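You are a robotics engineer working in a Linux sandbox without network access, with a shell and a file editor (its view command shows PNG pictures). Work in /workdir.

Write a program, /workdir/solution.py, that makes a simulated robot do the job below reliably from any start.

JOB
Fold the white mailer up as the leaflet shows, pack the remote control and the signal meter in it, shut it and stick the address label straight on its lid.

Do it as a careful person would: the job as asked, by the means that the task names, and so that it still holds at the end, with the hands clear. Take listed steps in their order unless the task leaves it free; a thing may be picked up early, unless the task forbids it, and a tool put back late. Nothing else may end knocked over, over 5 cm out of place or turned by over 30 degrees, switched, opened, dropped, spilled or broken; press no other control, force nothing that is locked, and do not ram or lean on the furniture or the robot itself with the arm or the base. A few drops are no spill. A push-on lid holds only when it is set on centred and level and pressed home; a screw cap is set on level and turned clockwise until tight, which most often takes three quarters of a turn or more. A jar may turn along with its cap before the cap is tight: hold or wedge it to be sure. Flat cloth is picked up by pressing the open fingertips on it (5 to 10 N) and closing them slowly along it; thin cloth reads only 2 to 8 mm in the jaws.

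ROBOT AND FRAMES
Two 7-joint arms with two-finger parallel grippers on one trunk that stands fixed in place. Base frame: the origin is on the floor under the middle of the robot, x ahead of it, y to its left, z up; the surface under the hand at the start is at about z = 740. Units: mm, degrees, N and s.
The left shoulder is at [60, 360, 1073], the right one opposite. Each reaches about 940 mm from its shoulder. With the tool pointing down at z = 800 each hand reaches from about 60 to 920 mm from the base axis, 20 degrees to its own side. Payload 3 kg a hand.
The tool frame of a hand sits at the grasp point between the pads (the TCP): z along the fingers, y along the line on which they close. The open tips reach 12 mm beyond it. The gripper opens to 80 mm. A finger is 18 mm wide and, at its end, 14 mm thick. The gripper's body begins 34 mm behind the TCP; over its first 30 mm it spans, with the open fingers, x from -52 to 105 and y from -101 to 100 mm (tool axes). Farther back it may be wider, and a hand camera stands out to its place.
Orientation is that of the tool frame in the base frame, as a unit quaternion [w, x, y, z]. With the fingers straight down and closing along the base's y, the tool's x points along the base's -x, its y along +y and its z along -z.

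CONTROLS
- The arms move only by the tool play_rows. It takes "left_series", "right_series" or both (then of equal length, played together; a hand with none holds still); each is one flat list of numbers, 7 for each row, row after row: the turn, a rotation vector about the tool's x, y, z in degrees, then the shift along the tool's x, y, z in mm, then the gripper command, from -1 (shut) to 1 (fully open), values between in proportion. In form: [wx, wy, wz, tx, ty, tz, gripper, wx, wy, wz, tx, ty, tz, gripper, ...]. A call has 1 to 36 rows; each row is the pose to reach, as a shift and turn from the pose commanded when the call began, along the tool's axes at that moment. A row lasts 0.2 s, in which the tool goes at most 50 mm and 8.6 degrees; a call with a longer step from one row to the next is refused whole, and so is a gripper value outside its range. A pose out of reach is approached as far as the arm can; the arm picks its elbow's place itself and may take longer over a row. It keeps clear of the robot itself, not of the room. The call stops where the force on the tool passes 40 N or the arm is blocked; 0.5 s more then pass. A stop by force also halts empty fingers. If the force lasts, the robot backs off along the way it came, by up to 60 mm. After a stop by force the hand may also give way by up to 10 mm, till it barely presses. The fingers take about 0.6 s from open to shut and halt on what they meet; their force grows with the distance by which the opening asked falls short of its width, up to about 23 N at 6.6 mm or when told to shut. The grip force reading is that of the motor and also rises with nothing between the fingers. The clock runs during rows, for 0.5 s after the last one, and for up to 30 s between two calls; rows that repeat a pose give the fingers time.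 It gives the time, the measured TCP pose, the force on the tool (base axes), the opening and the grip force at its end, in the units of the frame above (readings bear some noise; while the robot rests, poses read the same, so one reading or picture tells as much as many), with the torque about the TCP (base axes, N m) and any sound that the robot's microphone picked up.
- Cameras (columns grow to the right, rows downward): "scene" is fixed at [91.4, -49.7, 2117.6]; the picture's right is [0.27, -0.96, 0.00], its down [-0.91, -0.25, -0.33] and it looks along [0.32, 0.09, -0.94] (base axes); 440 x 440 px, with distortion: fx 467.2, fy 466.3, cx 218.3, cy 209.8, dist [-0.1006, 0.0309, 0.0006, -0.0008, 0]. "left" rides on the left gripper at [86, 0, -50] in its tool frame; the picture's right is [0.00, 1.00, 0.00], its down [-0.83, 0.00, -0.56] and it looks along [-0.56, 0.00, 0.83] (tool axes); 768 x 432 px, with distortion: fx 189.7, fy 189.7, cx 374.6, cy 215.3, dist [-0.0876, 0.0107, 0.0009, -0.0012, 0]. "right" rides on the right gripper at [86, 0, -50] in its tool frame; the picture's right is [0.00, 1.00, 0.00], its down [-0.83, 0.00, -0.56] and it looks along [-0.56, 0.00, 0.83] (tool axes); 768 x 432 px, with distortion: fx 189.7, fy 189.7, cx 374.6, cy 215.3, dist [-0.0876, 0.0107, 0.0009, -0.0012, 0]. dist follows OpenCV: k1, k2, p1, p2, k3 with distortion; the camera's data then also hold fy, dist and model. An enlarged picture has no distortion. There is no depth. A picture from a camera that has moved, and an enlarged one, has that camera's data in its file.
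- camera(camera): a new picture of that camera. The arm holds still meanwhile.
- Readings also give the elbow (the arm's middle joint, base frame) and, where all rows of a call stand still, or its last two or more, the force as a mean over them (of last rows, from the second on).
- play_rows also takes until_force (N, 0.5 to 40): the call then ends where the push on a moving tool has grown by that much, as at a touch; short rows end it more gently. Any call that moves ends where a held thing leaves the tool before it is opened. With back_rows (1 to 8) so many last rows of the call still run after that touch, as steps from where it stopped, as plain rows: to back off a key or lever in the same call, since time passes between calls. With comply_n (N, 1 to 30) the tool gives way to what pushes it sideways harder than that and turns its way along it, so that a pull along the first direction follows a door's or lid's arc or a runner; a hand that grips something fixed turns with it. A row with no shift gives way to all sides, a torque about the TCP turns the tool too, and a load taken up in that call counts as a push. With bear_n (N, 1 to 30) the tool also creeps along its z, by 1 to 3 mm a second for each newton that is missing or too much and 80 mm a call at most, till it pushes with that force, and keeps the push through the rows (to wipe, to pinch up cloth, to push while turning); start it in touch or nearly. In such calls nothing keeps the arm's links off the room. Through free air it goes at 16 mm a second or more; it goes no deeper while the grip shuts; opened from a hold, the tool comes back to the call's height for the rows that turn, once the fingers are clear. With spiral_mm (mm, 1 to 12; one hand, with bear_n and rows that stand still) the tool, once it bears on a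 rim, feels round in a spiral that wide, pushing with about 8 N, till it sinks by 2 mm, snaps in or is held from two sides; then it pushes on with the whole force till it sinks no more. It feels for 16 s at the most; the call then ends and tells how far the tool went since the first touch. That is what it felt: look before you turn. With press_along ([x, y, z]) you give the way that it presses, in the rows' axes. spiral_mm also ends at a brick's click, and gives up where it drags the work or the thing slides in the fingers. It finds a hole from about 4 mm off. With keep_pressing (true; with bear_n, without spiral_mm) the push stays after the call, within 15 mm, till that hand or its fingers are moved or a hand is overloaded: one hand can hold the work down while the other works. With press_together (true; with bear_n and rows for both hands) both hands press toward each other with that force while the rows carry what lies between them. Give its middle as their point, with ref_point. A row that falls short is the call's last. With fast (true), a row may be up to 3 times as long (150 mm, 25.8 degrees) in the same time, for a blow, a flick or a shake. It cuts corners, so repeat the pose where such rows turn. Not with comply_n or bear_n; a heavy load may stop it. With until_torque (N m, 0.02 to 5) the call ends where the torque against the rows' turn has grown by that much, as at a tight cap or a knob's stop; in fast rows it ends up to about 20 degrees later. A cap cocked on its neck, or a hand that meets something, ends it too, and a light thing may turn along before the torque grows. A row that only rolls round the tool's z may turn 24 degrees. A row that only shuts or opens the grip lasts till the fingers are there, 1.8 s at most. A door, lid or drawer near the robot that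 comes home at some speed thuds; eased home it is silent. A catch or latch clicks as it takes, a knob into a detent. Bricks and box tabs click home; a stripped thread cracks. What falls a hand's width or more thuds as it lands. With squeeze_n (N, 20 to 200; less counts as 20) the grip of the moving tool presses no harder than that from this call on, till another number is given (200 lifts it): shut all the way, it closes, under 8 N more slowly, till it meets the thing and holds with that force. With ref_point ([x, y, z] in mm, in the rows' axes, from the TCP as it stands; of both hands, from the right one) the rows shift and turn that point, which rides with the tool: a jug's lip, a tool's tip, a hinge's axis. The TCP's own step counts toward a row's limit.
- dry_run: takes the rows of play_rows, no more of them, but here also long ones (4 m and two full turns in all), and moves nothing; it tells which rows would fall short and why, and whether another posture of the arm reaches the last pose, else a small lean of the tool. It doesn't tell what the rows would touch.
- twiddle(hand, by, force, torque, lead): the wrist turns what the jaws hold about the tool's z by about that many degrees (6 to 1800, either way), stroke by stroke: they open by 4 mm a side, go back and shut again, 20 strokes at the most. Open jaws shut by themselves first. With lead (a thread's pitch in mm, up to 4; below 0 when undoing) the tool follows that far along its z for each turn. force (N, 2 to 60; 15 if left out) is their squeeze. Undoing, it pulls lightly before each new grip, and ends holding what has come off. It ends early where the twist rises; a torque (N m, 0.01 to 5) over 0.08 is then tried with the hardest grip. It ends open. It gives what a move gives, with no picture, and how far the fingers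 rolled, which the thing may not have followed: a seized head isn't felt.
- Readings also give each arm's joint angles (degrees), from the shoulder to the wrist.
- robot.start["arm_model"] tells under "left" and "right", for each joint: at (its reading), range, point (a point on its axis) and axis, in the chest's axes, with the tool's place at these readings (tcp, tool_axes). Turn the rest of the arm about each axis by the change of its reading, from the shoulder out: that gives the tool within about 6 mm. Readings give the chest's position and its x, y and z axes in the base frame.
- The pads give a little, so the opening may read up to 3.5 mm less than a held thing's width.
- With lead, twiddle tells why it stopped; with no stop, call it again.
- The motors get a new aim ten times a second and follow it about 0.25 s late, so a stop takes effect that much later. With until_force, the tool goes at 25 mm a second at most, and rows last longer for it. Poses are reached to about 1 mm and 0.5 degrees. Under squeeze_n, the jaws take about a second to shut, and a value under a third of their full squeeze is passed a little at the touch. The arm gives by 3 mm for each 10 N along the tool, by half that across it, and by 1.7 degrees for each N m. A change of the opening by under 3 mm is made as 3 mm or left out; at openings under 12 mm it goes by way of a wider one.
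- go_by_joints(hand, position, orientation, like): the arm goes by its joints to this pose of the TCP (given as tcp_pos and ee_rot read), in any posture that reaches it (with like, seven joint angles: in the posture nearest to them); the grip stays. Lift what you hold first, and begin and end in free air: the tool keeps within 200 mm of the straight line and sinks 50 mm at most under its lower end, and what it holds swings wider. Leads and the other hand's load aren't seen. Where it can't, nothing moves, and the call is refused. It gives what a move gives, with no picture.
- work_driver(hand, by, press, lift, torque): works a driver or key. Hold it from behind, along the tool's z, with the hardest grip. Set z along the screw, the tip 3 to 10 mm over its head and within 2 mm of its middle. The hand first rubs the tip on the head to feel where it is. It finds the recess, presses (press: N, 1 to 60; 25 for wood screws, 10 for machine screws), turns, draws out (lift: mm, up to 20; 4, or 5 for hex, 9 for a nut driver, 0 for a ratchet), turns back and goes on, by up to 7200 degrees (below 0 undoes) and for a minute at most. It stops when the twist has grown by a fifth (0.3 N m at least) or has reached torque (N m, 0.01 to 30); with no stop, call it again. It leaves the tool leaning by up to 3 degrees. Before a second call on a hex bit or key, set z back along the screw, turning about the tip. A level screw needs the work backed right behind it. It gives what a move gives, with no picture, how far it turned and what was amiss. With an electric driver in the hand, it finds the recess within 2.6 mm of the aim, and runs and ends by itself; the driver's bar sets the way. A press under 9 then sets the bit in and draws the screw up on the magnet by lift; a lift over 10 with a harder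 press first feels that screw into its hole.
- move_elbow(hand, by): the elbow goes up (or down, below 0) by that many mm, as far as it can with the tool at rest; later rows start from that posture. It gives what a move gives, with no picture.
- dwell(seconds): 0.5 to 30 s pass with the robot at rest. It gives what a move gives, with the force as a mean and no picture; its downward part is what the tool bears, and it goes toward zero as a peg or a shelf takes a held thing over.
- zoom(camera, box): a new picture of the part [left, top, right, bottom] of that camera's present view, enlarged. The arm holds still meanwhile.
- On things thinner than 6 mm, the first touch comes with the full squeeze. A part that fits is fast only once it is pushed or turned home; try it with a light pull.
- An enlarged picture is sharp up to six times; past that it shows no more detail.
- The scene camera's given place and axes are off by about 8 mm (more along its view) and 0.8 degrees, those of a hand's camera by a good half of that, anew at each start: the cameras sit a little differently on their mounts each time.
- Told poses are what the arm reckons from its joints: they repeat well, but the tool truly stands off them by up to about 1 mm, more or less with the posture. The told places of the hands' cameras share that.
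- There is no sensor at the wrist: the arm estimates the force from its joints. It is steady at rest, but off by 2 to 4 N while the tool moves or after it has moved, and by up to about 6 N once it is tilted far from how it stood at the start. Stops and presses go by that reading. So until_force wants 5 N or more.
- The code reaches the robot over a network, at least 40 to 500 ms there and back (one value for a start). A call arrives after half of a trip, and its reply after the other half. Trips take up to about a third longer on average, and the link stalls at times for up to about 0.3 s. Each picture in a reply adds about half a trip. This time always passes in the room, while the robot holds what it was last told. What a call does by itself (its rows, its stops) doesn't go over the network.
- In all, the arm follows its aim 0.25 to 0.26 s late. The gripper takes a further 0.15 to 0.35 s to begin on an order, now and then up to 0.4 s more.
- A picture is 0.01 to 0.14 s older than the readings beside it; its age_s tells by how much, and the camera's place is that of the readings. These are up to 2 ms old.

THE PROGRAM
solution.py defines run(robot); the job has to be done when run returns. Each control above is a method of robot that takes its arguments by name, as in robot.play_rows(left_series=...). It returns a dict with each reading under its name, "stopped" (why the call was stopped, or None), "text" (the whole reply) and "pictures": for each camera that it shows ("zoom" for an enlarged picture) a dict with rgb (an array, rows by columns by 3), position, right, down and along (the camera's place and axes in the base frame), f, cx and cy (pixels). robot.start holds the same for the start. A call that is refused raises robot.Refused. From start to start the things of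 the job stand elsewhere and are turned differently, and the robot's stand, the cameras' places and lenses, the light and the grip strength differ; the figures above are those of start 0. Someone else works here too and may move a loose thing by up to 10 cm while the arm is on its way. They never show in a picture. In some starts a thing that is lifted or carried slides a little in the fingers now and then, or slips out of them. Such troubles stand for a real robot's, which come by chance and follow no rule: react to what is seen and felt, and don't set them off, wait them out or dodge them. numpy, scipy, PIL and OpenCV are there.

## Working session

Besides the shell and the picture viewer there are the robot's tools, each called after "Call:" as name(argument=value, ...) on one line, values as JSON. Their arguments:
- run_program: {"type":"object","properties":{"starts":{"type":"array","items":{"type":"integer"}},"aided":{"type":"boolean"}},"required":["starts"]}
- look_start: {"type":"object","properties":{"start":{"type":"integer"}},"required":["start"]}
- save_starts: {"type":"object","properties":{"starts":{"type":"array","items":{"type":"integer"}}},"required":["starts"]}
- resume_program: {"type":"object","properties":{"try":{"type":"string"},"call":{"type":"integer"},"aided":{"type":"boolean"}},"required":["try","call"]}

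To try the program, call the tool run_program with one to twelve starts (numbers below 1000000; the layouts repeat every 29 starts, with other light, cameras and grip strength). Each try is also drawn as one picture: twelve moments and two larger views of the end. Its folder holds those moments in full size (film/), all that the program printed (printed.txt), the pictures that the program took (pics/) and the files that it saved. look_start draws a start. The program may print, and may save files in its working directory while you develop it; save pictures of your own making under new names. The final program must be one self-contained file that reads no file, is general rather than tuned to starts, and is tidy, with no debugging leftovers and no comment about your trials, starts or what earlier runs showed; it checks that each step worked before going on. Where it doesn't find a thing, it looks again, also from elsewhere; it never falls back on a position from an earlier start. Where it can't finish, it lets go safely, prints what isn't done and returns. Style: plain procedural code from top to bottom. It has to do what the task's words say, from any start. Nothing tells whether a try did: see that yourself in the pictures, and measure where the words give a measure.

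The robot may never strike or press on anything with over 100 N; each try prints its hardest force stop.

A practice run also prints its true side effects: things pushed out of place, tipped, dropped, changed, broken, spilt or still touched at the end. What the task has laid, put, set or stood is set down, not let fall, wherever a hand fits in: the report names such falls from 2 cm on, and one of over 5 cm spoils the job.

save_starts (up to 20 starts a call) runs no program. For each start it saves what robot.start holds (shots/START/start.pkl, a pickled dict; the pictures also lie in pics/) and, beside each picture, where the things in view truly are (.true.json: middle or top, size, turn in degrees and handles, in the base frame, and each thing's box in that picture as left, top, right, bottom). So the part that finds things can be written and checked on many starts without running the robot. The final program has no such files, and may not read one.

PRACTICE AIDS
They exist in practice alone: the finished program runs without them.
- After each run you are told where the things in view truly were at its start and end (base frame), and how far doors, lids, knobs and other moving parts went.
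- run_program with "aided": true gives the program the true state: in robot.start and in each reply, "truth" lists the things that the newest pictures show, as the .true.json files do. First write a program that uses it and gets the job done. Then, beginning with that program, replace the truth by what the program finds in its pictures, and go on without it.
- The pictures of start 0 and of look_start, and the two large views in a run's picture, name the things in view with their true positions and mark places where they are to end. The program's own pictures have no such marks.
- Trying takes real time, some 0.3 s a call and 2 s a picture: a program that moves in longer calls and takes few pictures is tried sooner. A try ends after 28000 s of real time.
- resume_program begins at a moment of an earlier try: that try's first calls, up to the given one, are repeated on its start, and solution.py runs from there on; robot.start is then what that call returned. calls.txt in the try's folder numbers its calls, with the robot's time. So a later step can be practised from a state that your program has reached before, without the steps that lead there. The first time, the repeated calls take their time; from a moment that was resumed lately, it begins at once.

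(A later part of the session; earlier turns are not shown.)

```bash
cd /workdir && ls && wc -l src/*.py && cat src/a_core.py
```

```text
dev
geo.py
mk.py
mk.sh
pics
runs
shots
solution.py
src
start0
  237 src/a_core.py
  436 src/b_vision.py
  114 src/c_look.py
  205 src/d_plan.py
  289 src/e_fold.py
  193 src/f_pack.py
  200 src/g_label.py
   93 src/h_run.py
 1767 total
"""Fold the white mailer, pack the remote control and the signal meter, shut it and stick the label on.

Lengths are in mm and angles in degrees. The mailer's own frame has its origin on the table under the middle
of the floor panel: u runs to the right, v toward the lid and z up. Azimuths count from u toward v.
"""
import cv2
import numpy as np
from scipy.spatial.transform import Rotation

HANDS = ("left", "right")
SIDE = {"left": -1, "right": 1}
OTHER = {"left": "right", "right": "left"}
TABLE = 740.0
DOWN = np.diag([-1.0, 1.0, -1.0])
TIP = (0, 0, 12)
CAMERA = (86, 0, -50)
SHOULDER = {"left": np.array([60, 360, 1073.0]), "right": np.array([60, -360, 1073.0])}
SQUARE = (0, 0, -90)  # a frame in which u is the robot's right and v is straight ahead
ITEMS = ("remote", "meter")

arm = {}    # the robot, its last reply, and the pose and opening asked of each hand
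world = {}  # what has been measured: places, hinge angles, camera mounts, colours


class Trouble(Exception):
    """A step did not go as planned."""


# ---------------------------------------------------------------- geometry

def turn(axis, degrees):
    return cv2.Rodrigues(np.radians(degrees) * np.array(axis, float))[0]


def spin(degrees):
    return turn((0, 0, 1), degrees)


def unit(degrees):
    return np.array([np.cos(np.radians(degrees)), np.sin(np.radians(degrees))])


def wrap(degrees, period=360):
    return (degrees + period / 2) % period - period / 2


def rectangle(u0, u1, v0, v1):
    return np.array([(u0, v0), (u1, v0), (u1, v1), (u0, v1)], float)


def place(name):
    return np.array([world[name, "x"], world[name, "y"], world[name, "yaw"]])


def set_place(name, where):
    world[name, "x"], world[name, "y"], world[name, "yaw"] = map(float, where)


def laid(outline, where):
    """An outline carried from a thing's own frame to its place on the table."""
    return np.asarray(outline, float) @ spin(where[2])[:2, :2].T + where[:2]


def point(u, v, z, where=None):
    x, y, yaw = place("box") if where is None else where
    return np.array([x, y, TABLE]) + spin(yaw) @ (u, v, z)


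def along_box(vector):
    return np.asarray(vector, float) @ spin(world["box", "yaw"])


def tool(camera, tilt=0, toward=0, where=None):
    """Fingers down with the camera at an azimuth, then the tips swung by tilt toward another azimuth."""
    yaw = world["box", "yaw"] if where is None else where[2]
    return spin(yaw) @ turn((*unit(toward - 90), 0), tilt) @ spin(camera - 180) @ DOWN


def leaning(camera, lean):
    return tool(camera, lean, camera + 180)


def at(u, v, z, axes, opening=0, spot=TIP, where=None):
    """The pose that brings a spot of the tool to a point of the mailer's frame."""
    return point(u, v, z, where) - axes @ np.array(spot, float), axes, opening


def lowest_at(u, v, z, axes, opening=0, across=0):
    """The pose that brings the lowest line of the rounded fingertips to a point."""
    return at(u, v, z + 1.5, axes, opening, (7.5 * np.clip(-20 * axes[2, 0], -1, 1), across, 10.5))


def mirrored(hand, azimuth):
    return azimuth if hand == "right" else 180 - azimuth


# ---------------------------------------------------------------- motion

def measured(hand):
    w, x, y, z = arm["reply"][hand + "_ee_rot"]
    return np.array(arm["reply"][hand + "_tcp_pos"], float), Rotation.from_quat([x, y, z, w]).as_matrix()


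def tip(hand):
    position, axes = measured(hand)
    return along_box(position + axes @ TIP - point(0, 0, 0))


def force(hand):
    return along_box(arm["reply"][hand + "_wrist_force"])


def width(hand):
    return arm["reply"][hand + "_width"]


def off_shoulder(hand, position, axes):
    """A position moved away from the shoulder, where the elbow cannot bend far enough for an upright hand."""
    wrist = position - 210 * axes[:, 2] - SHOULDER[hand]
    distance = np.linalg.norm(wrist[:2])
    short = 88 + np.sqrt(max(0, 210 ** 2 - wrist[2] ** 2)) - distance
    return position + np.append(wrist[:2] / distance, 0) * max(0, short) * (axes[2, 2] < -0.9)


def rows_along(hand, way, mm, degrees):
    position, axes, _ = arm[hand]
    rows = []
    for goal, goal_axes, opening in way:
        swing = Rotation.from_matrix(axes.T @ goal_axes).as_rotvec(degrees=True)
        count = int(max(1, np.ceil(np.linalg.norm(goal - position) / mm), np.ceil(np.linalg.norm(swing) / degrees)))
        for part in np.arange(1, count + 1) / count:
            turned = axes @ turn(swing, part)
            rows.append((off_shoulder(hand, position + (goal - position) * part, turned), turned, opening))
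        position, axes = goal, goal_axes
    return rows


def move(ways, mm=40, degrees=8, slack=12, **options):
    """Play one list of poses (position, axes, opening) for each hand, at most mm and degrees a row."""
    rows = {hand: rows_along(hand, way, mm, degrees) for hand, way in ways.items()}
    count, arm["busy"] = max(map(len, rows.values())), next(iter(ways))
    for first in range(0, count, 36):
        batch = {hand: [mine[min(k, len(mine) - 1)] for k in range(first, min(first + 36, count))]
                 for hand, mine in rows.items()}
        series = {}
        for hand, mine in batch.items():
            start, start_axes, _ = arm[hand]
            series[hand + "_series"] = [float(number) for position, axes, opening in mine for number in (
                *Rotation.from_matrix(start_axes.T @ axes).as_rotvec(degrees=True),
                *((position - start) @ start_axes), np.clip(opening / 40 - 1, -1, 1))]
        reply = arm["reply"] = arm["robot"].play_rows(**series, **options)
        arm["clicks"] += "click" in str(reply.get("heard"))
        stop = reply["stopped"]
        for hand, mine in batch.items():
            arm[hand] = (*measured(hand), mine[-1][2]) if stop or "bear_n" in options else mine[-1]
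        if stop and ("left the tool" in stop or "until_force" in options):
            return False
        if stop:
            raise Trouble("a move was stopped: " + stop)
        for hand in batch:
            if np.linalg.norm(measured(hand)[0] - arm[hand][0]) > slack:
                raise Trouble(f"the {hand} hand fell short of its aim")
    return True


def go(hand, *way, **options):
    return move({hand: way}, **options)


def shifted(hand, by=(0, 0, 0), opening=None):
    position, axes, asked = arm[hand]
    return position + by, axes, asked if opening is None else opening


def jaws(hand, opening, rows=4, **options):
    go(hand, *[shifted(hand, opening=opening)] * rows, **options)
    return width(hand)


def wait(seconds):
    arm["reply"] = arm["robot"].dwell(seconds=seconds)


def edge_on(ways, newtons):
    """Go slowly from pose to pose till the push on the hands has grown by some newtons. Tells at which pose."""
    free = {hand: force(hand) for hand in ways}
    for step, poses in enumerate(zip(*ways.values())):
        move({hand: [pose] for hand, pose in zip(ways, poses)}, mm=2.5)
        if np.mean([np.linalg.norm(force(hand) - free[hand]) for hand in ways]) > newtons:
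            break
    return step


def feel_table(poses):
    """Set fingertips gently on the table, where their poses would just touch it. Tells how high each one met it."""
    def raised(heights):
        return {hand: [(position + (0, 0, heights[hand]), *rest)] for hand, (position, *rest) in poses.items()}

    for z, mm in ((40, 30), (7, 11), (-1, 1.6)):
        move(raised(dict.fromkeys(poses, z)), mm=mm)
    met = {hand: measured(hand)[0][2] - pose[0][2] for hand, pose in poses.items()}
    if max(met.values()) > 2.1:
        raise Trouble("a finger came down on something")
    move(raised({hand: z + 3 for hand, z in met.items()}))
    return met


def bear(hand, newtons, by=(0, 0, 0), rows=6):
    """Press straight down and keep the push while the other hand works."""
    down = [float(number) for number in -arm[hand][1][2]]
    go(hand, *[shifted(hand, by)] * rows, bear_n=newtons, keep_pressing=True, press_along=down)


def lift_off(hand, by=20):
    pose = shifted(hand, (0, 0, by))
    go(hand, pose, pose, mm=15, slack=99)
    arm[hand] = (*measured(hand), pose[2])


def natural_joints(hand, position, axes):
    bearing = SIDE[hand] * np.degrees(np.arctan2(*(position - SHOULDER[hand])[1::-1]))
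    camera = wrap(SIDE[hand] * np.degrees(np.arctan2(axes[1, 0], axes[0, 0])) + 90) + 90
    return [bearing, -10, 0, 145, 0, 40, bearing - camera]


def travel(hand, pose, joints=None):
    """Go through free air by the joints, into the given posture or one with the elbow up."""
    position, axes = off_shoulder(hand, *pose[:2]), pose[1]
    x, y, z, w = Rotation.from_matrix(axes).as_quat()
    like = natural_joints(hand, position, axes) if joints is None else joints
    arm["reply"] = arm["robot"].go_by_joints(
        hand=hand, position=position.tolist(), orientation=[float(w), float(x), float(y), float(z)],
        like=[float(angle) for angle in like])
    if arm["reply"]["stopped"]:
        arm[hand] = (*measured(hand), arm[hand][2])
        raise Trouble("a move was stopped: " + arm["reply"]["stopped"])
    arm[hand] = (position, axes, arm[hand][2])
```

```bash
cd /workdir && cat src/e_fold.py
```

```text
# ---------------------------------------------------------------- sliding the mailer about

def in_corner(where, corner, axes, gap, z):
    """Shut fingers in a corner between an ear and a side wall of the flat blank."""
    half = abs(spin(where[2]).T @ axes)[:2, :2] @ (9, 13)
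    return at(*corner * (half + (140.2, 53.8) + gap), z, axes, 0, where=where)


def slide_blank(grips, path):
    """Carry the blank along between fingers that stand in two opposite corners, just clear of the table."""
    def both(places, *spots):
        return {hand: [in_corner(where, *grip, gap, table[hand] + z) for where in places for gap, z in spots]
                for hand, grip in grips.items()}

    bring_hands({hand: in_corner(path[0], *grip, 5, 170) for hand, grip in grips.items()})
    table = feel_table({hand: in_corner(path[0], *grip, 5, 0) for hand, grip in grips.items()})
    move(both(path[:1], (5, 1.3), (2.2, 1.3)), mm=2.5)
    move(both(path, (2.2, 1.3)), mm=6.5)
    move(both(path[-1:], (2.2, 1.3), (5.5, 1.5), (5.5, 6), (5.5, 60)), mm=20)
    set_place("box", path[-1])


def wall_grip(hand, z=38, opening=0, where=None, u=64):
    """Fingers astride the standing front wall."""
    return at(SIDE[hand] * u, -53, z, tool(mirrored(hand, 0), 18, mirrored(hand, 180), where), opening, where=where)


def pinch_card(hand):
    if jaws(hand, 0, 5) < 1.0:
        raise Trouble("the card was not between the fingers")


def drag(path):
    """Take the mailer along a path by its front wall."""
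    hand = max(HANDS, key=lambda hand: min(
        400 + (hand == "right"), *(np.linalg.norm((wall_grip(hand, where=where, u=100)[0] - SHOULDER[hand])[:2])
                                   for where in path)))
    bring_hands({hand: wall_grip(hand, 170, 26, u=30), OTHER[hand]: aside(OTHER[hand])})
    go(hand, wall_grip(hand, 75, 26, u=30))
    go(hand, wall_grip(hand, 42, 26, u=30), mm=10)
    pinch_card(hand)
    go(hand, *[wall_grip(hand, 42, where=where, u=30) for where in path], mm=15)
    set_place("box", path[-1])
    jaws(hand, 22)
    go(hand, wall_grip(hand, 90, 22, u=30), mm=20)


def make_ready(stage, facing=-90):
    """Bring the mailer to a place with room for a stage, and move loose things out of that room."""
    for _ in range(9):
        start = place("box")
        goal = work_place(stage, start, facing)
        path, plan = [], None
        if world["front"] < 60 and np.any(goal != start):
            plan = plan_slide(start, goal)
            path = [where for _, places in plan for where in places]
        elif np.any(goal != start):
            path = between(start, (*goal[:2], start[2] + wrap(goal[2] - start[2])))
        taken = room_taken(stage, goal, path)
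        in_the_way = [name for name in loose_items() if np.any(taken & covered([footprint(name)], place(name)))]
        if not in_the_way and not path:
            return
        try:
            if in_the_way:
                park(in_the_way[0], taken)
            elif plan:
                slide_blank(*plan[0])
            else:
                drag(path)
        except (Trouble, arm["robot"].Refused) as trouble:
            recover(trouble)
        look()
    raise Trouble("the mailer could not be brought to a free place")


# ---------------------------------------------------------------- creasing the flat flaps

def on_flap(angle, radius, above):
    """Distance from the crease and height of a point by a flap that stands at an angle."""
    return radius * unit(angle) + above * unit(angle + 90) + (0, 1.5)


def flap_finger(u, v, azimuth, camera, lean=0):
    """Gives the poses that put the outer corner of the leading finger at a distance from a crease and a height."""
    axes = leaning(camera, lean)
    lead = -np.sign(along_box(axes[:, 1])[:2] @ unit(azimuth))

    def finger(distance, z, opening=0):
        return lowest_at(*(distance * unit(azimuth) + (u, v)), z, axes, opening, lead * (opening / 2 + 13))
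    return finger


def hold_down(hand, u, v, axes, against=(0, 0), opening=80, newtons=28):
    """Pin the card to the table with open fingers, leaning against the push that is to come."""
    for z, mm in ((40, 40), (9, 11), (3, 2)):
        go(hand, lowest_at(u, v, z, axes, opening), mm=mm)
    bear(hand, newtons)
    bear(hand, newtons, spin(world["box", "yaw"]) @ np.append((force(hand)[:2] - against) / 3.5, 0), rows=3)


def pry_up(fingers, length):
    """Push on the edges of flat flaps and take them up by friction, so that they stay a little off the table."""
    def through(*spots):
        return {hand: [finger(distance, table[hand] + z) for distance, z in spots] for hand, finger in fingers.items()}

    table = feel_table({hand: finger(length + 6, 0) for hand, finger in fingers.items()})
    move(through((length + 5, 1), (length + 2, 1)), mm=2.5)
    radii = length - np.arange(0, 7)
    radius = radii[edge_on(through(*[(radius, 1) for radius in radii]), 8.5)]
    move(through(*[on_flap(angle, radius, -0.5) for angle in range(3, 52, 4)]), mm=9)
    move(through(on_flap(51, length + 6, 0), (length + 6, 0.6 * length), (length + 6, 8), (length + 6, 2)), mm=12)


def sweep_over(fingers, length, angle, radius, seconds=6):
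    """Take raised flaps up, fold them far over and keep them there, so that they spring back to upright."""
    def through(*spots):
        return {hand: [finger(*spot) for spot in spots] for hand, finger in fingers.items()}

    path = []
    for now in np.interp(np.linspace(0, 1, 29), (0, 0.6, 1), (12, 90, angle)):
        distance, z = on_flap(now, radius, -1.5)
        if now <= 90:
            distance, z = on_flap(now, length - 3, -1.5) - (0, np.interp(now, (45, 90), (8, length - 3 - radius)))
        path.append((distance, max(z, 2.8), np.clip((now - 40) * 1.2, 0, 80)))
    move(through(*path[:-2]), mm=7)
    edge_on(through(*np.linspace(path[-3], path[-1], 5)[1:]), 15)
    wait(seconds)
    move(through(*path[-3:-13:-2], (28, radius, 80), (28, 90, 80)), mm=20)


def raise_front_wall():
    hand = "left" if world["box", "y"] < 0 else "right"
    other, sign = OTHER[hand], SIDE[hand]
    finger, holder = flap_finger(sign * 24, -51.5, -90, mirrored(hand, 0), 22), leaning(mirrored(other, 0), 22)
    bring_hands({hand: at(sign * 45, -130, 160, leaning(mirrored(hand, 0), 22)),
                 other: at(-sign * 60, 30, 160, holder, 80)})
    if world["front"] < 12:
        hold_down(other, -sign * 24, 30, holder, (0, 5))
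        pry_up({hand: finger}, 59)
        lift_off(other)
    else:
        feel_table({hand: finger(65, 0)})
    hold_down(other, -sign * 24, 125, holder, (0, 5))
    sweep_over({hand: finger}, 59, 159, 44)
    lift_off(other)
    world["front"] = 88.0


def crease_tuck():
    finger, holder = flap_finger(24, 210.1, 90, 0, 22), leaning(180, 22)
    bring_hands({"left": at(-60, 90, 160, holder, 80), "right": at(60, 270, 160, leaning(0, 22))})
    hold_down("left", -24, 90, holder, (0, -5))
    if world["tuck"] < 12:
        pry_up({"right": finger}, 52.4)
    else:
        feel_table({"right": finger(59, 0)})
    sweep_over({"right": finger}, 52.4, 115, 38)
    lift_off("left")
    world["tuck"] = 65.0


def crease_wings():
    """Both wings at once, so that the two pushes balance."""
    fingers = {hand: flap_finger(SIDE[hand] * 84.5, 170, mirrored(hand, 0), 270) for hand in HANDS}
    bring_hands({hand: finger(80, 160) for hand, finger in fingers.items()})
    if max(world[hand + " wing"] for hand in HANDS) < 12:
        pry_up(fingers, 48.5)
    else:
        feel_table({hand: finger(55, 0) for hand, finger in fingers.items()})
    sweep_over(fingers, 48.5, 152, 27)
    world["left wing"] = world["right wing"] = 88.0


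# ---------------------------------------------------------------- standing the walls up

def raise_back_wall():
    """Carry the lid forward by its wing, keeping it about level, so that the back wall folds over the floor."""
    def wing(wall, lid, opening=0, above=4):
        spot = (51.5, 1.5) + 59 * unit(wall) + 26 * unit(lid) + above * unit(lid + 90)
        return at(84.5, *spot, leaning(270, lid), opening)

    holder, wall, lid = leaning(270, 24), world["back"], world["back"] + world["lid"]
    bring_hands({"left": lowest_at(-150, -10, 150, leaning(270, 10), 80), "right": wing(wall, lid, 36, 160)})
    go("left", lowest_at(-150, -22, 40, holder, 80))
    hold_down("left", -40, -22, holder, (0, -4), newtons=27)
    go("right", wing(wall, lid, 36, 60))
    go("right", wing(wall, lid, 36), mm=14)
    pinch_card("right")
    go("right", *[wing(now, np.interp(now, (0, 30, 70, 147), (0, 14, 8, 10)))
                  for now in np.linspace(wall + 5, 147, 32)], mm=10)
    edge_on({"right": [wing(now, 10) for now in (150, 153, 156, 159)]}, 15)
    wait(6)
    go("right", *[wing(now, 10) for now in range(140, 89, -10)], mm=12)
    go("right", *[wing(90, 10, 30)] * 3, wing(90, 10, 30, 80))
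    lift_off("left", 30)
    go("left", lowest_at(-40, -26, 130, holder, 80))
    world["back"], world["lid"] = 83.0, -77.0


def fold_ears(hand):
    """Swing the two ears on a hand's side far in, while the other hand pins the opposite side down."""
    other, sign = OTHER[hand], SIDE[hand]

    def ear(end, angle, opening=0, z=31):
        wall = world[end] - 90
        axes = leaning(mirrored(hand, -angle), 12) if end == "back" else tool(mirrored(hand, 180 + angle))
        u, v = (92.3, 51.5) + 38 * unit(-angle) - (0, 15 * np.sin(np.radians(wall)))
        return at(sign * u, v if end == "back" else -v, z, axes, opening, (0, 0, 12))

    holder = tool(mirrored(other, 0))
    bring_hands({other: at(-sign * 200, 0, 150, holder, 64), hand: ear("back", 90, 80, 150)})
    hold_down(other, -sign * 180, 0, holder, opening=64, newtons=28)
    for end, least in (("back", 5), ("front", 12)):
        name = f"{hand} {end} ear"
        if world[name] > 65:
            continue
        start = max(least, world[name])
        go(hand, ear(end, 90, 80, 110), ear(end, start, 80, 110), ear(end, start, 80, 70))
        go(hand, ear(end, start, 80), mm=14)
        pinch_card(hand)
        go(hand, *[ear(end, angle) for angle in np.linspace(start, 148, 20)], mm=12)
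        edge_on({hand: [ear(end, angle) for angle in (152, 156, 160)]}, 12)
        wait(8)
        go(hand, *[ear(end, angle) for angle in np.linspace(146, 90, 8)], *[ear(end, 90, 30)] * 3,
           ear(end, 90, 30, 110), mm=20)
        world[name] = 86.0
    lift_off(other)


def roll_side(hand):
    """Stand a side wall up and roll its inner wall over the ears, while the other hand holds the front wall."""
    other, sign = OTHER[hand], SIDE[hand]

    def finger(u, z, opening=0, v=-30, tilt=0, inner=False):
        across = sign * (1 if inner else -1) * np.sign(along_box(tool(270)[:, 1])[0]) * (opening / 2 + 13)
        return at(sign * u, v, z, tool(270, tilt, mirrored(hand, 180)), opening, (0, across, 12))

    def hem(distance, z, opening=0):
        return finger(160 + distance, z, opening)

    bring_hands({other: wall_grip(other, 160, 36), hand: finger(226, 160)})
    go(other, wall_grip(other, 75, 36))
    go(other, wall_grip(other, 38, 36), mm=13)
    pinch_card(other)
    if world[hand + " inner"] < 12 and world[hand + " outer"] < 12:
        pry_up({hand: hem}, 57)
    else:
        feel_table({hand: hem(64, 0)})
    go(hand, finger(214, 2.8), finger(210, 16), finger(204, 32, 12), finger(184, 61, 12), finger(160, 81, 12), mm=6)
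    arc = [(95.8, 1.5) + 100.3 * unit(angle + 22.5) for angle in range(35, 93, 3)]
    go(hand, *[finger(*spot, 12) for spot in arc], *[finger(*arc[-1], 12, tilt=tilt) for tilt in range(0, 36, 5)])
    over = []
    for angle in np.linspace(142, 215, 18):
        sink = np.clip((angle - 142) / 15, 0, 1) * np.array([1.5 * unit(angle)[1], 2.5])
        over.append(finger(*((95.4, 60.5) + 14.8 * unit(angle - 22) - sink), 12, tilt=max(0, 195 - angle), inner=True))
    go(hand, *over, finger(44, 70, 12), mm=4, degrees=5)
    go(hand, *[finger(44, 70, 70)] * 3)
    go(hand, finger(45, 54, 62, -20), finger(51, 40, 40, -10), finger(63, 31, 23, 0), finger(72, 31, 13, 0), mm=6)
    seat_tab(hand)
    go(other, *[wall_grip(other, 38, 30)] * 3, wall_grip(other, 120, 30))
    for part in ("outer", "top", "inner"):
        world[f"{hand} {part}"] = 90.0


def seat_tab(hand):
    """Hold the inner wall against the ears with one finger and press it down with the palm, till its tab clicks."""
    def astride(z, opening, u, tilt=0):
        return at(SIDE[hand] * u, 0, z, tool(270, tilt, mirrored(hand, 0)), opening)

    go(hand, *[astride(31, 28, 86)] * 3, astride(22.5, 28, 86), mm=4)
    clicks = arm["clicks"]
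    for newtons in (24, 29, 32):
        go(hand, *[astride(22.5, 2 * (99 - u), u) for u in (87.5, 89, 90.5, 92)], *[astride(22.5, 0, 92.3)] * 4)
        if not 7.5 < width(hand) < 12:
            raise Trouble("the side wall did not roll over the ears")
        go(hand, *[astride(23, 15, 92.3)] * 3, astride(23, 15, 97), mm=1.5)
        free, z = force(hand)[2], 14
        go(hand, astride(z, 15, 97), mm=1.5)
        for u, tilt in ((97, 1.5), (97, 3), (96, 3), (97.5, 4), (95, 4)):
            z -= np.clip((newtons - force(hand)[2] + free) / 3.5, -2, 3)
            go(hand, *[astride(z, 15, u, tilt)] * 9, mm=1.2, slack=30)
            if arm["clicks"] > clicks and tip(hand)[2] < 16.8:
                break
        go(hand, astride(22.5, 15, 94), mm=4)
        if arm["clicks"] > clicks:
            break
    go(hand, *[astride(22.5, 40, 92.3)] * 4, astride(90, 40, 92.3))
```

```bash
cd /workdir && cat src/f_pack.py src/g_label.py src/h_run.py
```

```text
# ---------------------------------------------------------------- the remote control and the meter

def item_grip(where, camera, z, opening=0, roll=0):
    return at(0, 0, z, tool(camera, roll, 90, where), opening, where=where)


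def outward_camera(hand, where):
    """Of an item's two ends, the azimuth of the one that points to a hand's own side."""
    return 0 if SIDE[hand] * np.sin(np.radians(where[2])) < 0 else 180


def pick_up(hand, name):
    """Take an item from the table by its long sides. Gives the side of it on which the camera is."""
    breadth = SIZES[name][1]
    bring_hands({hand: item_grip(place(name), outward_camera(hand, place(name)), 200, 80),
                 OTHER[hand]: aside(OTHER[hand])})
    if relocate(hand, name) == np.inf:
        search_for(name)
    for _ in range(4):
        camera = outward_camera(hand, place(name))
        top = heights(("box", "label", "leaflet"))
        if collides(top, item_grip(place(name), camera, 6, breadth + 24)):
            camera = 180 - camera
        if wrist_roll(hand, item_grip(place(name), camera, 75)) > 60:
            rise()
            travel(hand, item_grip(place(name), camera, 200, 80))
        go(hand, item_grip(place(name), camera, 75, 80), mm=25)
        moved = relocate(hand, name)
        if moved < 12:
            break
        if moved == np.inf:
            search_for(name)
    else:
        raise Trouble(f"the {name} does not lie still")
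    camera = min((0, 180), key=lambda side: np.linalg.norm(tool(side, where=place(name)) - arm[hand][1]))
    go(hand, item_grip(place(name), camera, 32, breadth + 22), mm=12)
    if not go(hand, item_grip(place(name), camera, 6, breadth + 22), mm=5, until_force=9):
        raise Trouble(f"a finger came down on something by the {name}")
    if abs(jaws(hand, 0, 6) - breadth) > 4:
        raise Trouble(f"the {name} was not between the fingers")
    arm["holding"] = (hand, place(name), camera)
    carry(hand, name, item_grip(place(name), camera, 40))
    return camera


def carry(hand, name, *way):
    go(hand, *way, mm=20, degrees=6)
    if abs(width(hand) - SIZES[name][1]) > 6:
        arm["holding"] = None
        raise Trouble(f"the {name} slipped out of the fingers")


def set_down(hand, where, camera):
    go(hand, item_grip(where, camera, 40), mm=20, degrees=6)
    go(hand, item_grip(where, camera, 5), mm=3, until_force=7)
    arm["holding"] = None
    jaws(hand, width(hand) + 16)
    go(hand, shifted(hand, (0, 0, 60)), mm=20)


def search_for(name):
    """Look over the whole table for a thing that is not where it was."""
    rise()
    for x in (420, 560):
        bring_hands({hand: watching(hand, x, 30 - SIDE[hand] * 280, 400) for hand in HANDS})
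        if find([wide_view(hand) for hand in HANDS], name):
            return
    raise Trouble(f"the {name} was not found")


def park(name, taken):
    """Lay an item down on the nearest free part of the table."""
    hand = "left" if world[name, "y"] > world["box", "y"] else "right"
    camera = pick_up(hand, name)
    start = place(name)
    things = ["label", "leaflet", *(other for other in loose_items() if other != name)]
    busy = taken | (heights(["box", *things]) > 0) | ~on_table(15) | (abs(GRID[..., 1]) < 310)
    room = cv2.distanceTransform(np.uint8(~busy), cv2.DIST_L2, 5) * CELL
    top, outline = heights(["box", *things]), rim(footprint(name), 10)[0][:, :2]
    options = []
    for middle in GRID[::4, ::4][room[::4, ::4] > 30]:
        for swing in (0, 45, -45, 90, -90):
            where = np.array([*middle, start[2] + swing])
            gap = under(room, laid(outline, where)).min()
            options.append((np.linalg.norm(middle - start[:2]) + abs(swing) / 2 + 12 * max(0, 40 - gap), *where))
    for _, *where in sorted(options):
        pose = item_grip(where, camera, 6, 80)
        if within_reach(hand, pose) and wrist_roll(hand, pose) < 130 and not collides(top, pose):
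            carry(hand, name, item_grip(start, camera, 130), item_grip(where, camera, 130))
            set_down(hand, where, camera)
            set_place(name, where)
            return
    raise Trouble(f"there is no free place for the {name}")


def pack(name):
    """Lower an item lengthwise into the box, till it or the palm is just short of touching."""
    hand = "left" if world[name, "y"] > world["box", "y"] else "right"
    camera, where = pick_up(hand, name), place("box")
    inside = mirrored(hand, 0)
    z = 26 if world["packed"] else 19.5
    carry(hand, name, item_grip(place(name), camera, 135))
    if wrist_roll(hand, item_grip(where, inside, 135)) > 120:
        travel(hand, item_grip(where, inside, 150))
    carry(hand, name, item_grip(where, inside, 135, roll=4), item_grip(where, inside, 80, roll=4))
    go(hand, item_grip(where, inside, z, roll=4), mm=3.5, until_force=8)
    if tip(hand)[2] > z + 14:
        raise Trouble(f"the {name} caught on the rim")
    arm["holding"] = None
    jaws(hand, SIZES[name][1] + 7)
    go(hand, shifted(hand, (0, 0, 110)), mm=15)


def lies_inside(name):
    """Whether both cameras see the item's colour over the floor of the box."""
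    kind, height, least = ("dark", 19, 1000) if name == "remote" else ("yellow", 35, 300)
    seen = np.min([table_map([close_view(hand, "box")], kind, height) for hand in HANDS], axis=0)
    return np.sum(seen[covered([rectangle(-64, 64, -30, 40)], place("box"))]) * CELL ** 2 > least


# ---------------------------------------------------------------- the lid

def on_lid(swing, radius, tuck=0, further=0, above=1.5):
    """(v, z) by the outside of the lid, or further on by the tuck flap. The swing is 0 laid back and 180 shut."""
    return (52.5, 60.5) + radius * unit(swing) + further * unit(swing + tuck) + above * unit(swing + tuck - 90)


def fence(azimuth, distance, z=36):
    """Open fingers that lean in on the front or the back wall."""
    return at(*(distance + 3) * unit(azimuth), z, leaning(azimuth, 45), 80, (-6, 0, 9))


def swing_lid(front, back):
    """Take the lid far over from behind, so that it stays about upright, while the other hand steadies the box."""
    pusher, holder = leaning(90, 55), leaning(270, 28)

    def behind(swing, gap=0):
        clear = 3 + gap + 14 * max(0, unit(35 - swing)[1])
        return at(0, *on_lid(swing, 86, above=1.5 + clear), pusher, 50, (np.interp(swing, (115, 135), (-6, 6)), 0, 9))

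    start = np.clip(world["back"] + world["lid"], 0, 90)
    first = behind(start, 5)
    away = first[0] - 45 * pusher[:, 2] + (0, 0, -15)
    bring_hands({back: (away + (0, 0, 100), *first[1:]), front: at(0, -51.5, 170, holder, 60)})
    move({back: [(away, *first[1:])], front: [at(0, -51.5, 80, holder, 60)]}, mm=20)
    go(front, at(0, -51.5, 59, holder, 60), mm=5)
    bear(front, 18)
    go(back, first, *[behind(swing) for swing in np.linspace(start, 100, 26)], mm=10)
    wait(3)
    lift_off(front, 10)
    go(front, at(0, -85, 68, holder, 80), fence(270, 75), mm=15)
    go(front, fence(270, 53.3), mm=6)
    go(back, *[behind(swing) for swing in np.linspace(100, 127, 8)], mm=10)
    wait(2)
    go(front, fence(270, 120, 45), mm=15)
    go(back, *[behind(swing) for swing in np.linspace(127, 150, 7)], mm=10)
    wait(4)
    go(back, *[behind(swing) for swing in np.linspace(150, 70, 14)], at(0, 140, 190, pusher, 50), mm=20)
    world["back"], world["lid"] = 88.0, 12.0


def tuck_in(front, back):
    """Astride lid and tuck flap, fold the flap in and press the lid home; the other hand backs the box."""
    camera = mirrored(front, 180)

    def pushing(swing, roll, opening, radius=80, up=0):
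        axes = tool(camera, roll, 90)
        return at(0, *(on_lid(swing, radius) + (0, up)), axes, opening,
                  (0, np.sign(along_box(axes[:, 1])[1]) * opening / 2, 12))

    def squeezing(swing, tuck):
        lid, flap = on_lid(swing, 80), on_lid(swing, 99.6, tuck, 27)
        roll = np.degrees(np.arctan2(*(lid - flap)[::-1]))
        return at(0, *(lid + flap) / 2, tool(camera, roll, 90), np.linalg.norm(lid - flap))

    start = min(world["back"] + world["lid"] - 8, 136)
    bring_hands({back: fence(90, 170, 130), front: at(0, 0, 240, tool(camera), 80)})
    go(front, pushing(start, -8, 80, 85, 70))
    go(front, *[pushing(swing, np.interp(swing, (90, 144), (-8, 5)), 80, np.interp(swing, (90, 144), (85, 80)))
                for swing in np.linspace(start, 144, 16)], mm=9, degrees=5)
    go(back, fence(90, 110, 45), fence(90, 70))
    go(back, fence(90, 53.3), mm=6)
    go(front, *[squeezing(144, tuck) for tuck in np.linspace(min(72, world["tuck"]), 114, 11)],
       *[squeezing(144, 114)] * 4, *[squeezing(swing, 114) for swing in np.linspace(144, 157, 8)], mm=6, degrees=5)
    roll = np.degrees(np.arcsin(along_box(arm[front][1][:, 2])[1]))
    go(front, *[pushing(swing, np.interp(swing, (157, 178), (roll, -3)), np.interp(swing, (157, 166), (28, 34)))
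                for swing in np.linspace(157, 187, 30)], mm=6, degrees=5, slack=20)
    wait(2)
    go(front, pushing(170, -3, 34), at(0, -40, 200, tool(camera), 34), mm=10)
    go(back, fence(90, 70), fence(90, 170, 130))
    world["back"], world["lid"], world["tuck"] = 90.0, 90.0, 90.0


# ---------------------------------------------------------------- the label

LABEL_U = 22  # the leaflet shows the label this far to the right of the lid's middle


def forward(hand, joints):
    """The pose of the tool, and a point on each joint's axis and its direction, at some joint angles."""
    start = arm["robot"].start
    model = start["arm_model"][hand]
    axes, origin = np.array(start["chest axes"]).T, np.array(start["chest position"], float)
    pivots, directions = [], []
    for pivot, direction, angle in zip(model["point"], model["axis"], joints - np.array(model["at"])):
        pivots.append(origin + axes @ pivot)
        directions.append(axes @ direction)
        axes = axes @ turn(direction, angle)
        origin = pivots[-1] - axes @ pivot
    return origin + axes @ model["tcp"], axes @ np.array(model["tool_axes"]).T, np.array(pivots), np.array(directions)


def solve_joints(hand, pose, joints):
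    """Joint angles near the given ones that reach a pose well inside their ranges, or None."""
    low, high = np.array(arm["robot"].start["arm_model"][hand]["range"]).T + [[9], [-9]]
    for _ in range(40):
        position, axes, pivots, directions = forward(hand, joints)
        error = np.append((pose[0] - position) / 300, cv2.Rodrigues(pose[1] @ axes.T)[0])
        if abs(error).max() < 0.004:
            return joints
        slopes = np.hstack([np.cross(directions, position - pivots) / 300, directions]).T
        for _ in range(2):
            step = np.degrees(slopes.T @ np.linalg.solve(slopes @ slopes.T + 0.003 * np.eye(6), error))
            slopes[:, ((joints <= low) & (step < 0)) | ((joints >= high) & (step > 0))] = 0
        joints = np.clip(joints + step * min(1, 25 / (abs(step).max() + 1e-9)), low, high)
    return None


def posture_for(hand, poses):
    """The posture at the first of some poses from which the arm passes them all most easily, and that ease."""
    low, high = np.array(arm["robot"].start["arm_model"][hand]["range"]).T
    best = (-np.inf, None)
    for wrist in (-110, -50, 50, 110):
        for roll in (-135, 45):
            path = [np.array([natural_joints(hand, *poses[0][:2])[0], 20, 0, 135, wrist, 50, roll], float)]
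            for pose in poses:
                path.append(None if path[-1] is None else solve_joints(hand, pose, path[-1]))
            if path[-1] is None:
                continue
            path = np.array(path[1:])
            pivots = np.array([forward(hand, joints)[2] for joints in path])
            ease = min(30, (path - low).min() * 1.5, (high - path).min() * 1.5, abs(path[:, 5]).min(),
                       45 - abs(np.diff(path, axis=0)).max(), (pivots[:, 3, 2].min() - 1080) / 4,
                       (pivots[:, 4:, 0].min() - 170) / 2, (pivots[:, 4:, 2].min() - TABLE - 120) / 2)
            if ease > best[0]:
                best = (ease, path[0])
    return best


def label_grip(where, grip, u, v, z, opening=0):
    """Jaws above and below the end of a label, which slopes down from them along v; the hand is skewed in its plane."""
    slope, skew, flip = grip
    axes = spin(where[2]) @ turn((1, 0, 0), -slope) @ spin(skew) @ np.array([(-flip, 0, 0), (0, 0, 1), (0, flip, 0)])
    return at(u, v, z, axes, opening, where=where)


def peel_poses(grip):
    """Above the feeder, round the label's free end, shut on it, and peeled off."""
    slope = grip[0]

    def by_bar(back, up, opening=0):
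        v, z = (-22, 77) + back * unit(180 - slope) + up * unit(90 - slope)
        return label_grip(place("label"), grip, 0, v, z, opening)

    return ([by_bar(90, 60, 44), by_bar(40, 0, 44), by_bar(1, 0, 44)],
            [by_bar(back, 0, opening) for back, opening in ((1, 36), (1, 30), (2, 24), (2, 18), (3, 12), (4, 6), (4, 0))],
            [by_bar(14, 3), by_bar(25, 12), by_bar(40, 34), by_bar(90, 70)])


def laying_poses(grip, u=LABEL_U, length=65):
    """Far edge on the lid, then down in an arc round that edge."""
    arc = [(41, 61) + (length - 0.5) * unit(180 - angle) for angle in range(grip[0] + 8, 19, -3)]
    return [label_grip(place("box"), grip, u, v, z) for v, z in [arc[0] + (0, 70), *arc, (42.5 - length, 73.5)]]


def showing_pose(grip):
    return label_grip(place("box"), grip, 0, -120, 170)


def choose_label_grip(hands, laying):
    """The hand, the grip and the postures that suit the feeder best and, if laying, the lid as well."""
    top = heights(("box", "leaflet") if laying else ("leaflet",))
    best = (-np.inf, None)
    for hand in hands:
        for slope, skew in ((36, 0), (38, -15), (38, 15), (41, -30), (41, 30), (45, 0), (45, -45), (45, 45), (54, 0)):
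            penalty = abs(skew) / 8 + (slope - 36) / 2 + 6 * (SIDE[hand] * world["label", "y"] > 0)
            for flip in (1, -1):
                grip = (slope, skew, flip)
                near, _, away = peel_poses(grip)
                ways = [near + away[2:]]
                if laying:
                    lay = laying_poses(grip)
                    ways.append([showing_pose(grip), lay[1], lay[-1], label_grip(place("box"), grip, LABEL_U, -75, 78)])
                if 30 - penalty > best[0] and not any(collides(top, pose) for pose in near):
                    eases, postures = zip(*(posture_for(hand, way) for way in ways))
                    if min(eases) - penalty > best[0]:
                        best = (min(eases) - penalty, (hand, grip, postures))
    if best[1] is None:
        raise Trouble("the label is out of reach")
    return best[1]


def measure_label():
    for _ in range(3):
        x, y, _ = place("label")
        bring_hands({"left": aside("left"), "right": watching("right", np.clip(x - 50, 370, 640), y, 270)})
        moved = relocate("right", "label")
        if moved < 20:
            return
        if moved == np.inf:
            search_for("label")
    raise Trouble("the label was not found")


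def take_label(hand):
    """Peel the label off the feeder and hold it up in front of the box. Gives the grip."""
    measure_label()
    _, grip, (taking, showing) = choose_label_grip([hand], True)
    near, shut, away = peel_poses(grip)
    other = OTHER[hand]
    travel(other, watching(other, 420, SIDE[hand] * 470, 400))
    travel(hand, near[0], taking)
    go(hand, *near[:2], mm=20)
    go(hand, near[2], mm=6)
    go(hand, *shut, *shut[-1:] * 4)
    go(hand, *away[:3], mm=4)
    go(hand, away[3], shifted(hand, away[3][0] - away[2][0] + (0, 0, 50)), mm=15)
    travel(hand, showing_pose(grip), showing)
    return grip


def label_in_hand(hand, grip):
    """See from the other hand how the label lies in the jaws: its skew, its offset sideways and its free length."""
    other, yaw = OTHER[hand], world["box", "yaw"]
    axes = spin(yaw) @ turn((1, 0, 0), -grip[0] - 4)
    jaws_at = point(0, -120, 170)
    middle = jaws_at + 23 * axes[:, 1]
    feeder = place("label")
    set_place("label", (*middle[:2], yaw))
    world["label", "rise"], world["label", "roll"] = middle[2] - TABLE - 75, -grip[0] - 4.0
    pose = at(0, 120, 330, tool(90), 80, CAMERA)
    travel(other, pose)
    go(other, pose, pose)
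    tally = fit_edges([close_view(other, "label")], "label", {**loose("label", 6, 4), ("label", "roll"): 2})
    offset = (point(0, 0, 75 + world["label", "rise"], place("label")) - jaws_at) @ axes
    skew = grip[1] + wrap(yaw - world["label", "yaw"]) * unit(grip[0])[0]
    set_place("label", feeder)
    world["label", "rise"] = world["label", "roll"] = 0.0
    if share(tally) < 0.4:
        raise Trouble("the label is not in the fingers")
    return skew, offset[0], 42 + offset[1]


def lay_label(hand):
    """Lay the far end on the lid, pin it with the other hand, and draw the finger out from under the near end."""
    other, grip = OTHER[hand], take_label(hand)
    skew, sideways, length = label_in_hand(hand, grip)
    grip, u, box = (grip[0], skew, grip[2]), LABEL_U - sideways, place("box")
    presser = leaning(90, 45)
    go(other, lowest_at(LABEL_U, 90, 120, presser, 20))
    poses = laying_poses(grip, u, length)
    go(hand, poses[0])
    go(hand, poses[1], mm=12)
    go(hand, *poses[2:], mm=4)
    go(other, lowest_at(LABEL_U, 31, 75, presser, 20), mm=12)
    go(other, lowest_at(LABEL_U, 31, 57, presser, 20), mm=3)
    go(hand, *[label_grip(box, grip, u, 42.5 - length + part / 4, 73.5 + part / 3, part) for part in (4, 8, 12, 12)])
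    go(hand, label_grip(box, grip, u, -72, 77.5, 12), mm=2)
    go(hand, label_grip(box, grip, u, -120, 170, 12), mm=20)
    go(other, lowest_at(LABEL_U, 31, 75, presser, 20), mm=6)


def press_label(hand):
    """Dab the label down from its far end to its near end."""
    axes = tool(270)
    bring_hands({OTHER[hand]: aside(OTHER[hand]), hand: at(LABEL_U, 30, 170, axes, 30)})
    go(hand, at(LABEL_U, 30, 75, axes, 30), mm=25)
    for v in (32, 16, 0, -16, -32):
        for opening in (0, 30):
            go(hand, shifted(hand, (0, 0, 5)), *[at(LABEL_U, v, 66, axes, opening)] * 2, mm=18)
            go(hand, at(LABEL_U, v, 54, axes, opening), mm=2, until_force=8)
    go(hand, at(LABEL_U, -32, 150, axes, 0), mm=20)


def label_is_on():
    """Whether the label's print shows where it belongs on the lid."""
    spots = point(0, 0, 0) + filled([(rectangle(LABEL_U - 24, LABEL_U + 24, -36, 36), 61)]) @ spin(world["box", "yaw"]).T
    view = close_view("right", "box")
    low, high = np.int32(project(view, spots).min(axis=0)), np.int32(project(view, spots).max(axis=0))
    patch = view["tones"][low[1]:high[1], low[0]:high[0], 1]
    return np.mean(patch < 0.7 * np.percentile(patch, 80)) > 0.04


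# ---------------------------------------------------------------- the job

def recover(trouble):
    """Let go of whatever is held without dropping it, and take both hands up."""
    print("Trouble:", trouble)
    try:
        if arm["holding"]:
            hand, where, camera = arm["holding"]
            go(hand, shifted(hand, (0, 0, TABLE + 150 - arm[hand][0][2])), item_grip(where, camera, 135), mm=20)
            set_down(hand, where, camera)
        for hand in (arm["busy"], OTHER[arm["busy"]]):
            if arm[hand][0][2] < TABLE + 195:
                jaws(hand, min(80, width(hand) + 24) if width(hand) > 2 else 0, slack=99)
                lift_off(hand, TABLE + 200 - arm[hand][0][2])
    except (Trouble, arm["robot"].Refused) as more:
        print("Trouble:", more)
    arm["holding"] = None
    for hand in HANDS:
        arm[hand] = (*measured(hand), arm[hand][2])


def achieve(what, step, done, stage=None, **hinges):
    """Do a step and look at the result, up to three times."""
    for _ in range(3):
        if stage:
            make_ready(stage)
        try:
            step()
        except (Trouble, arm["robot"].Refused) as trouble:
            recover(trouble)
        look(**hinges)
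        if done():
            return
    raise Trouble(what + " failed")


def fold_box():
    swings = np.arange(0, 130, 6)
    achieve("raising the front wall", raise_front_wall, lambda: world["front"] > 72, "front", front=swings)
    achieve("creasing the tuck flap", crease_tuck, lambda: world["tuck"] > 45, "flaps", tuck=swings)
    achieve("creasing the wings", crease_wings, lambda: min(world["left wing"], world["right wing"]) > 70, "flaps",
            left_wing=swings, right_wing=swings)
    achieve("raising the back wall", raise_back_wall, lambda: world["back"] > 68, "ears", back=swings, lid=swings - 114)
    for hand in ("right", "left"):
        ears = [hand + " back ear", hand + " front ear"]
        achieve("folding the ears in", lambda: fold_ears(hand), lambda: min(world[ear] for ear in ears) > 65, "ears",
                **dict.fromkeys(ears, swings[:16]))
    for hand in ("right", "left"):
        parts = [f"{hand} {part}" for part in ("outer", "top", "inner")]
        achieve("rolling a side wall", lambda: roll_side(hand), lambda: world[parts[0]] > 82, hand,
                **dict.fromkeys(parts, swings[:16]))


def fill_box():
    for name in ITEMS:
        achieve("packing the " + name, lambda: pack(name), lambda: lies_inside(name))
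        world["packed"].append(name)


def shut_box():
    """The box is first turned with its front to the hand that is to bring the label."""
    front = world["front hand"] = choose_label_grip(HANDS, False)[0]
    swings = np.arange(-90, 97, 6)
    achieve("turning the box", lambda: make_ready("lid", mirrored(front, 0)), lambda: True)
    achieve("swinging the lid up", lambda: swing_lid(front, OTHER[front]), lambda: world["back"] + world["lid"] > 80,
            lid=swings)
    achieve("shutting the lid", lambda: tuck_in(front, OTHER[front]), lambda: world["back"] + world["lid"] > 174,
            lid=swings, tuck=np.arange(30, 120, 6))


def label_box():
    achieve("laying the label on the lid", lambda: lay_label(world["front hand"]), label_is_on)
    achieve("sticking the label on", lambda: press_label(world["front hand"]), label_is_on)


def run(robot):
    arm.update(robot=robot, reply=robot.start, clicks=0, holding=None, busy="right")
    arm.update({hand: (*measured(hand), 80) for hand in HANDS})
    world.update({(hand, k): 0.0 for hand in HANDS for k in range(6)}, packed=[], **dict.fromkeys(PANELS, 0.0))
    set_place("box", (0, 0, 0))
    parts = [("finding the things", survey), ("folding the mailer", fold_box), ("packing it", fill_box),
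             ("shutting it", shut_box), ("labelling it", label_box)]
    while parts:
        try:
            parts[0][1]()
        except (Trouble, robot.Refused) as trouble:
            recover(trouble)
            print("Not done:", ", ".join(name for name, _ in parts))
            return
        parts.pop(0)
    print("The mailer is folded, packed, shut and labelled.")
```

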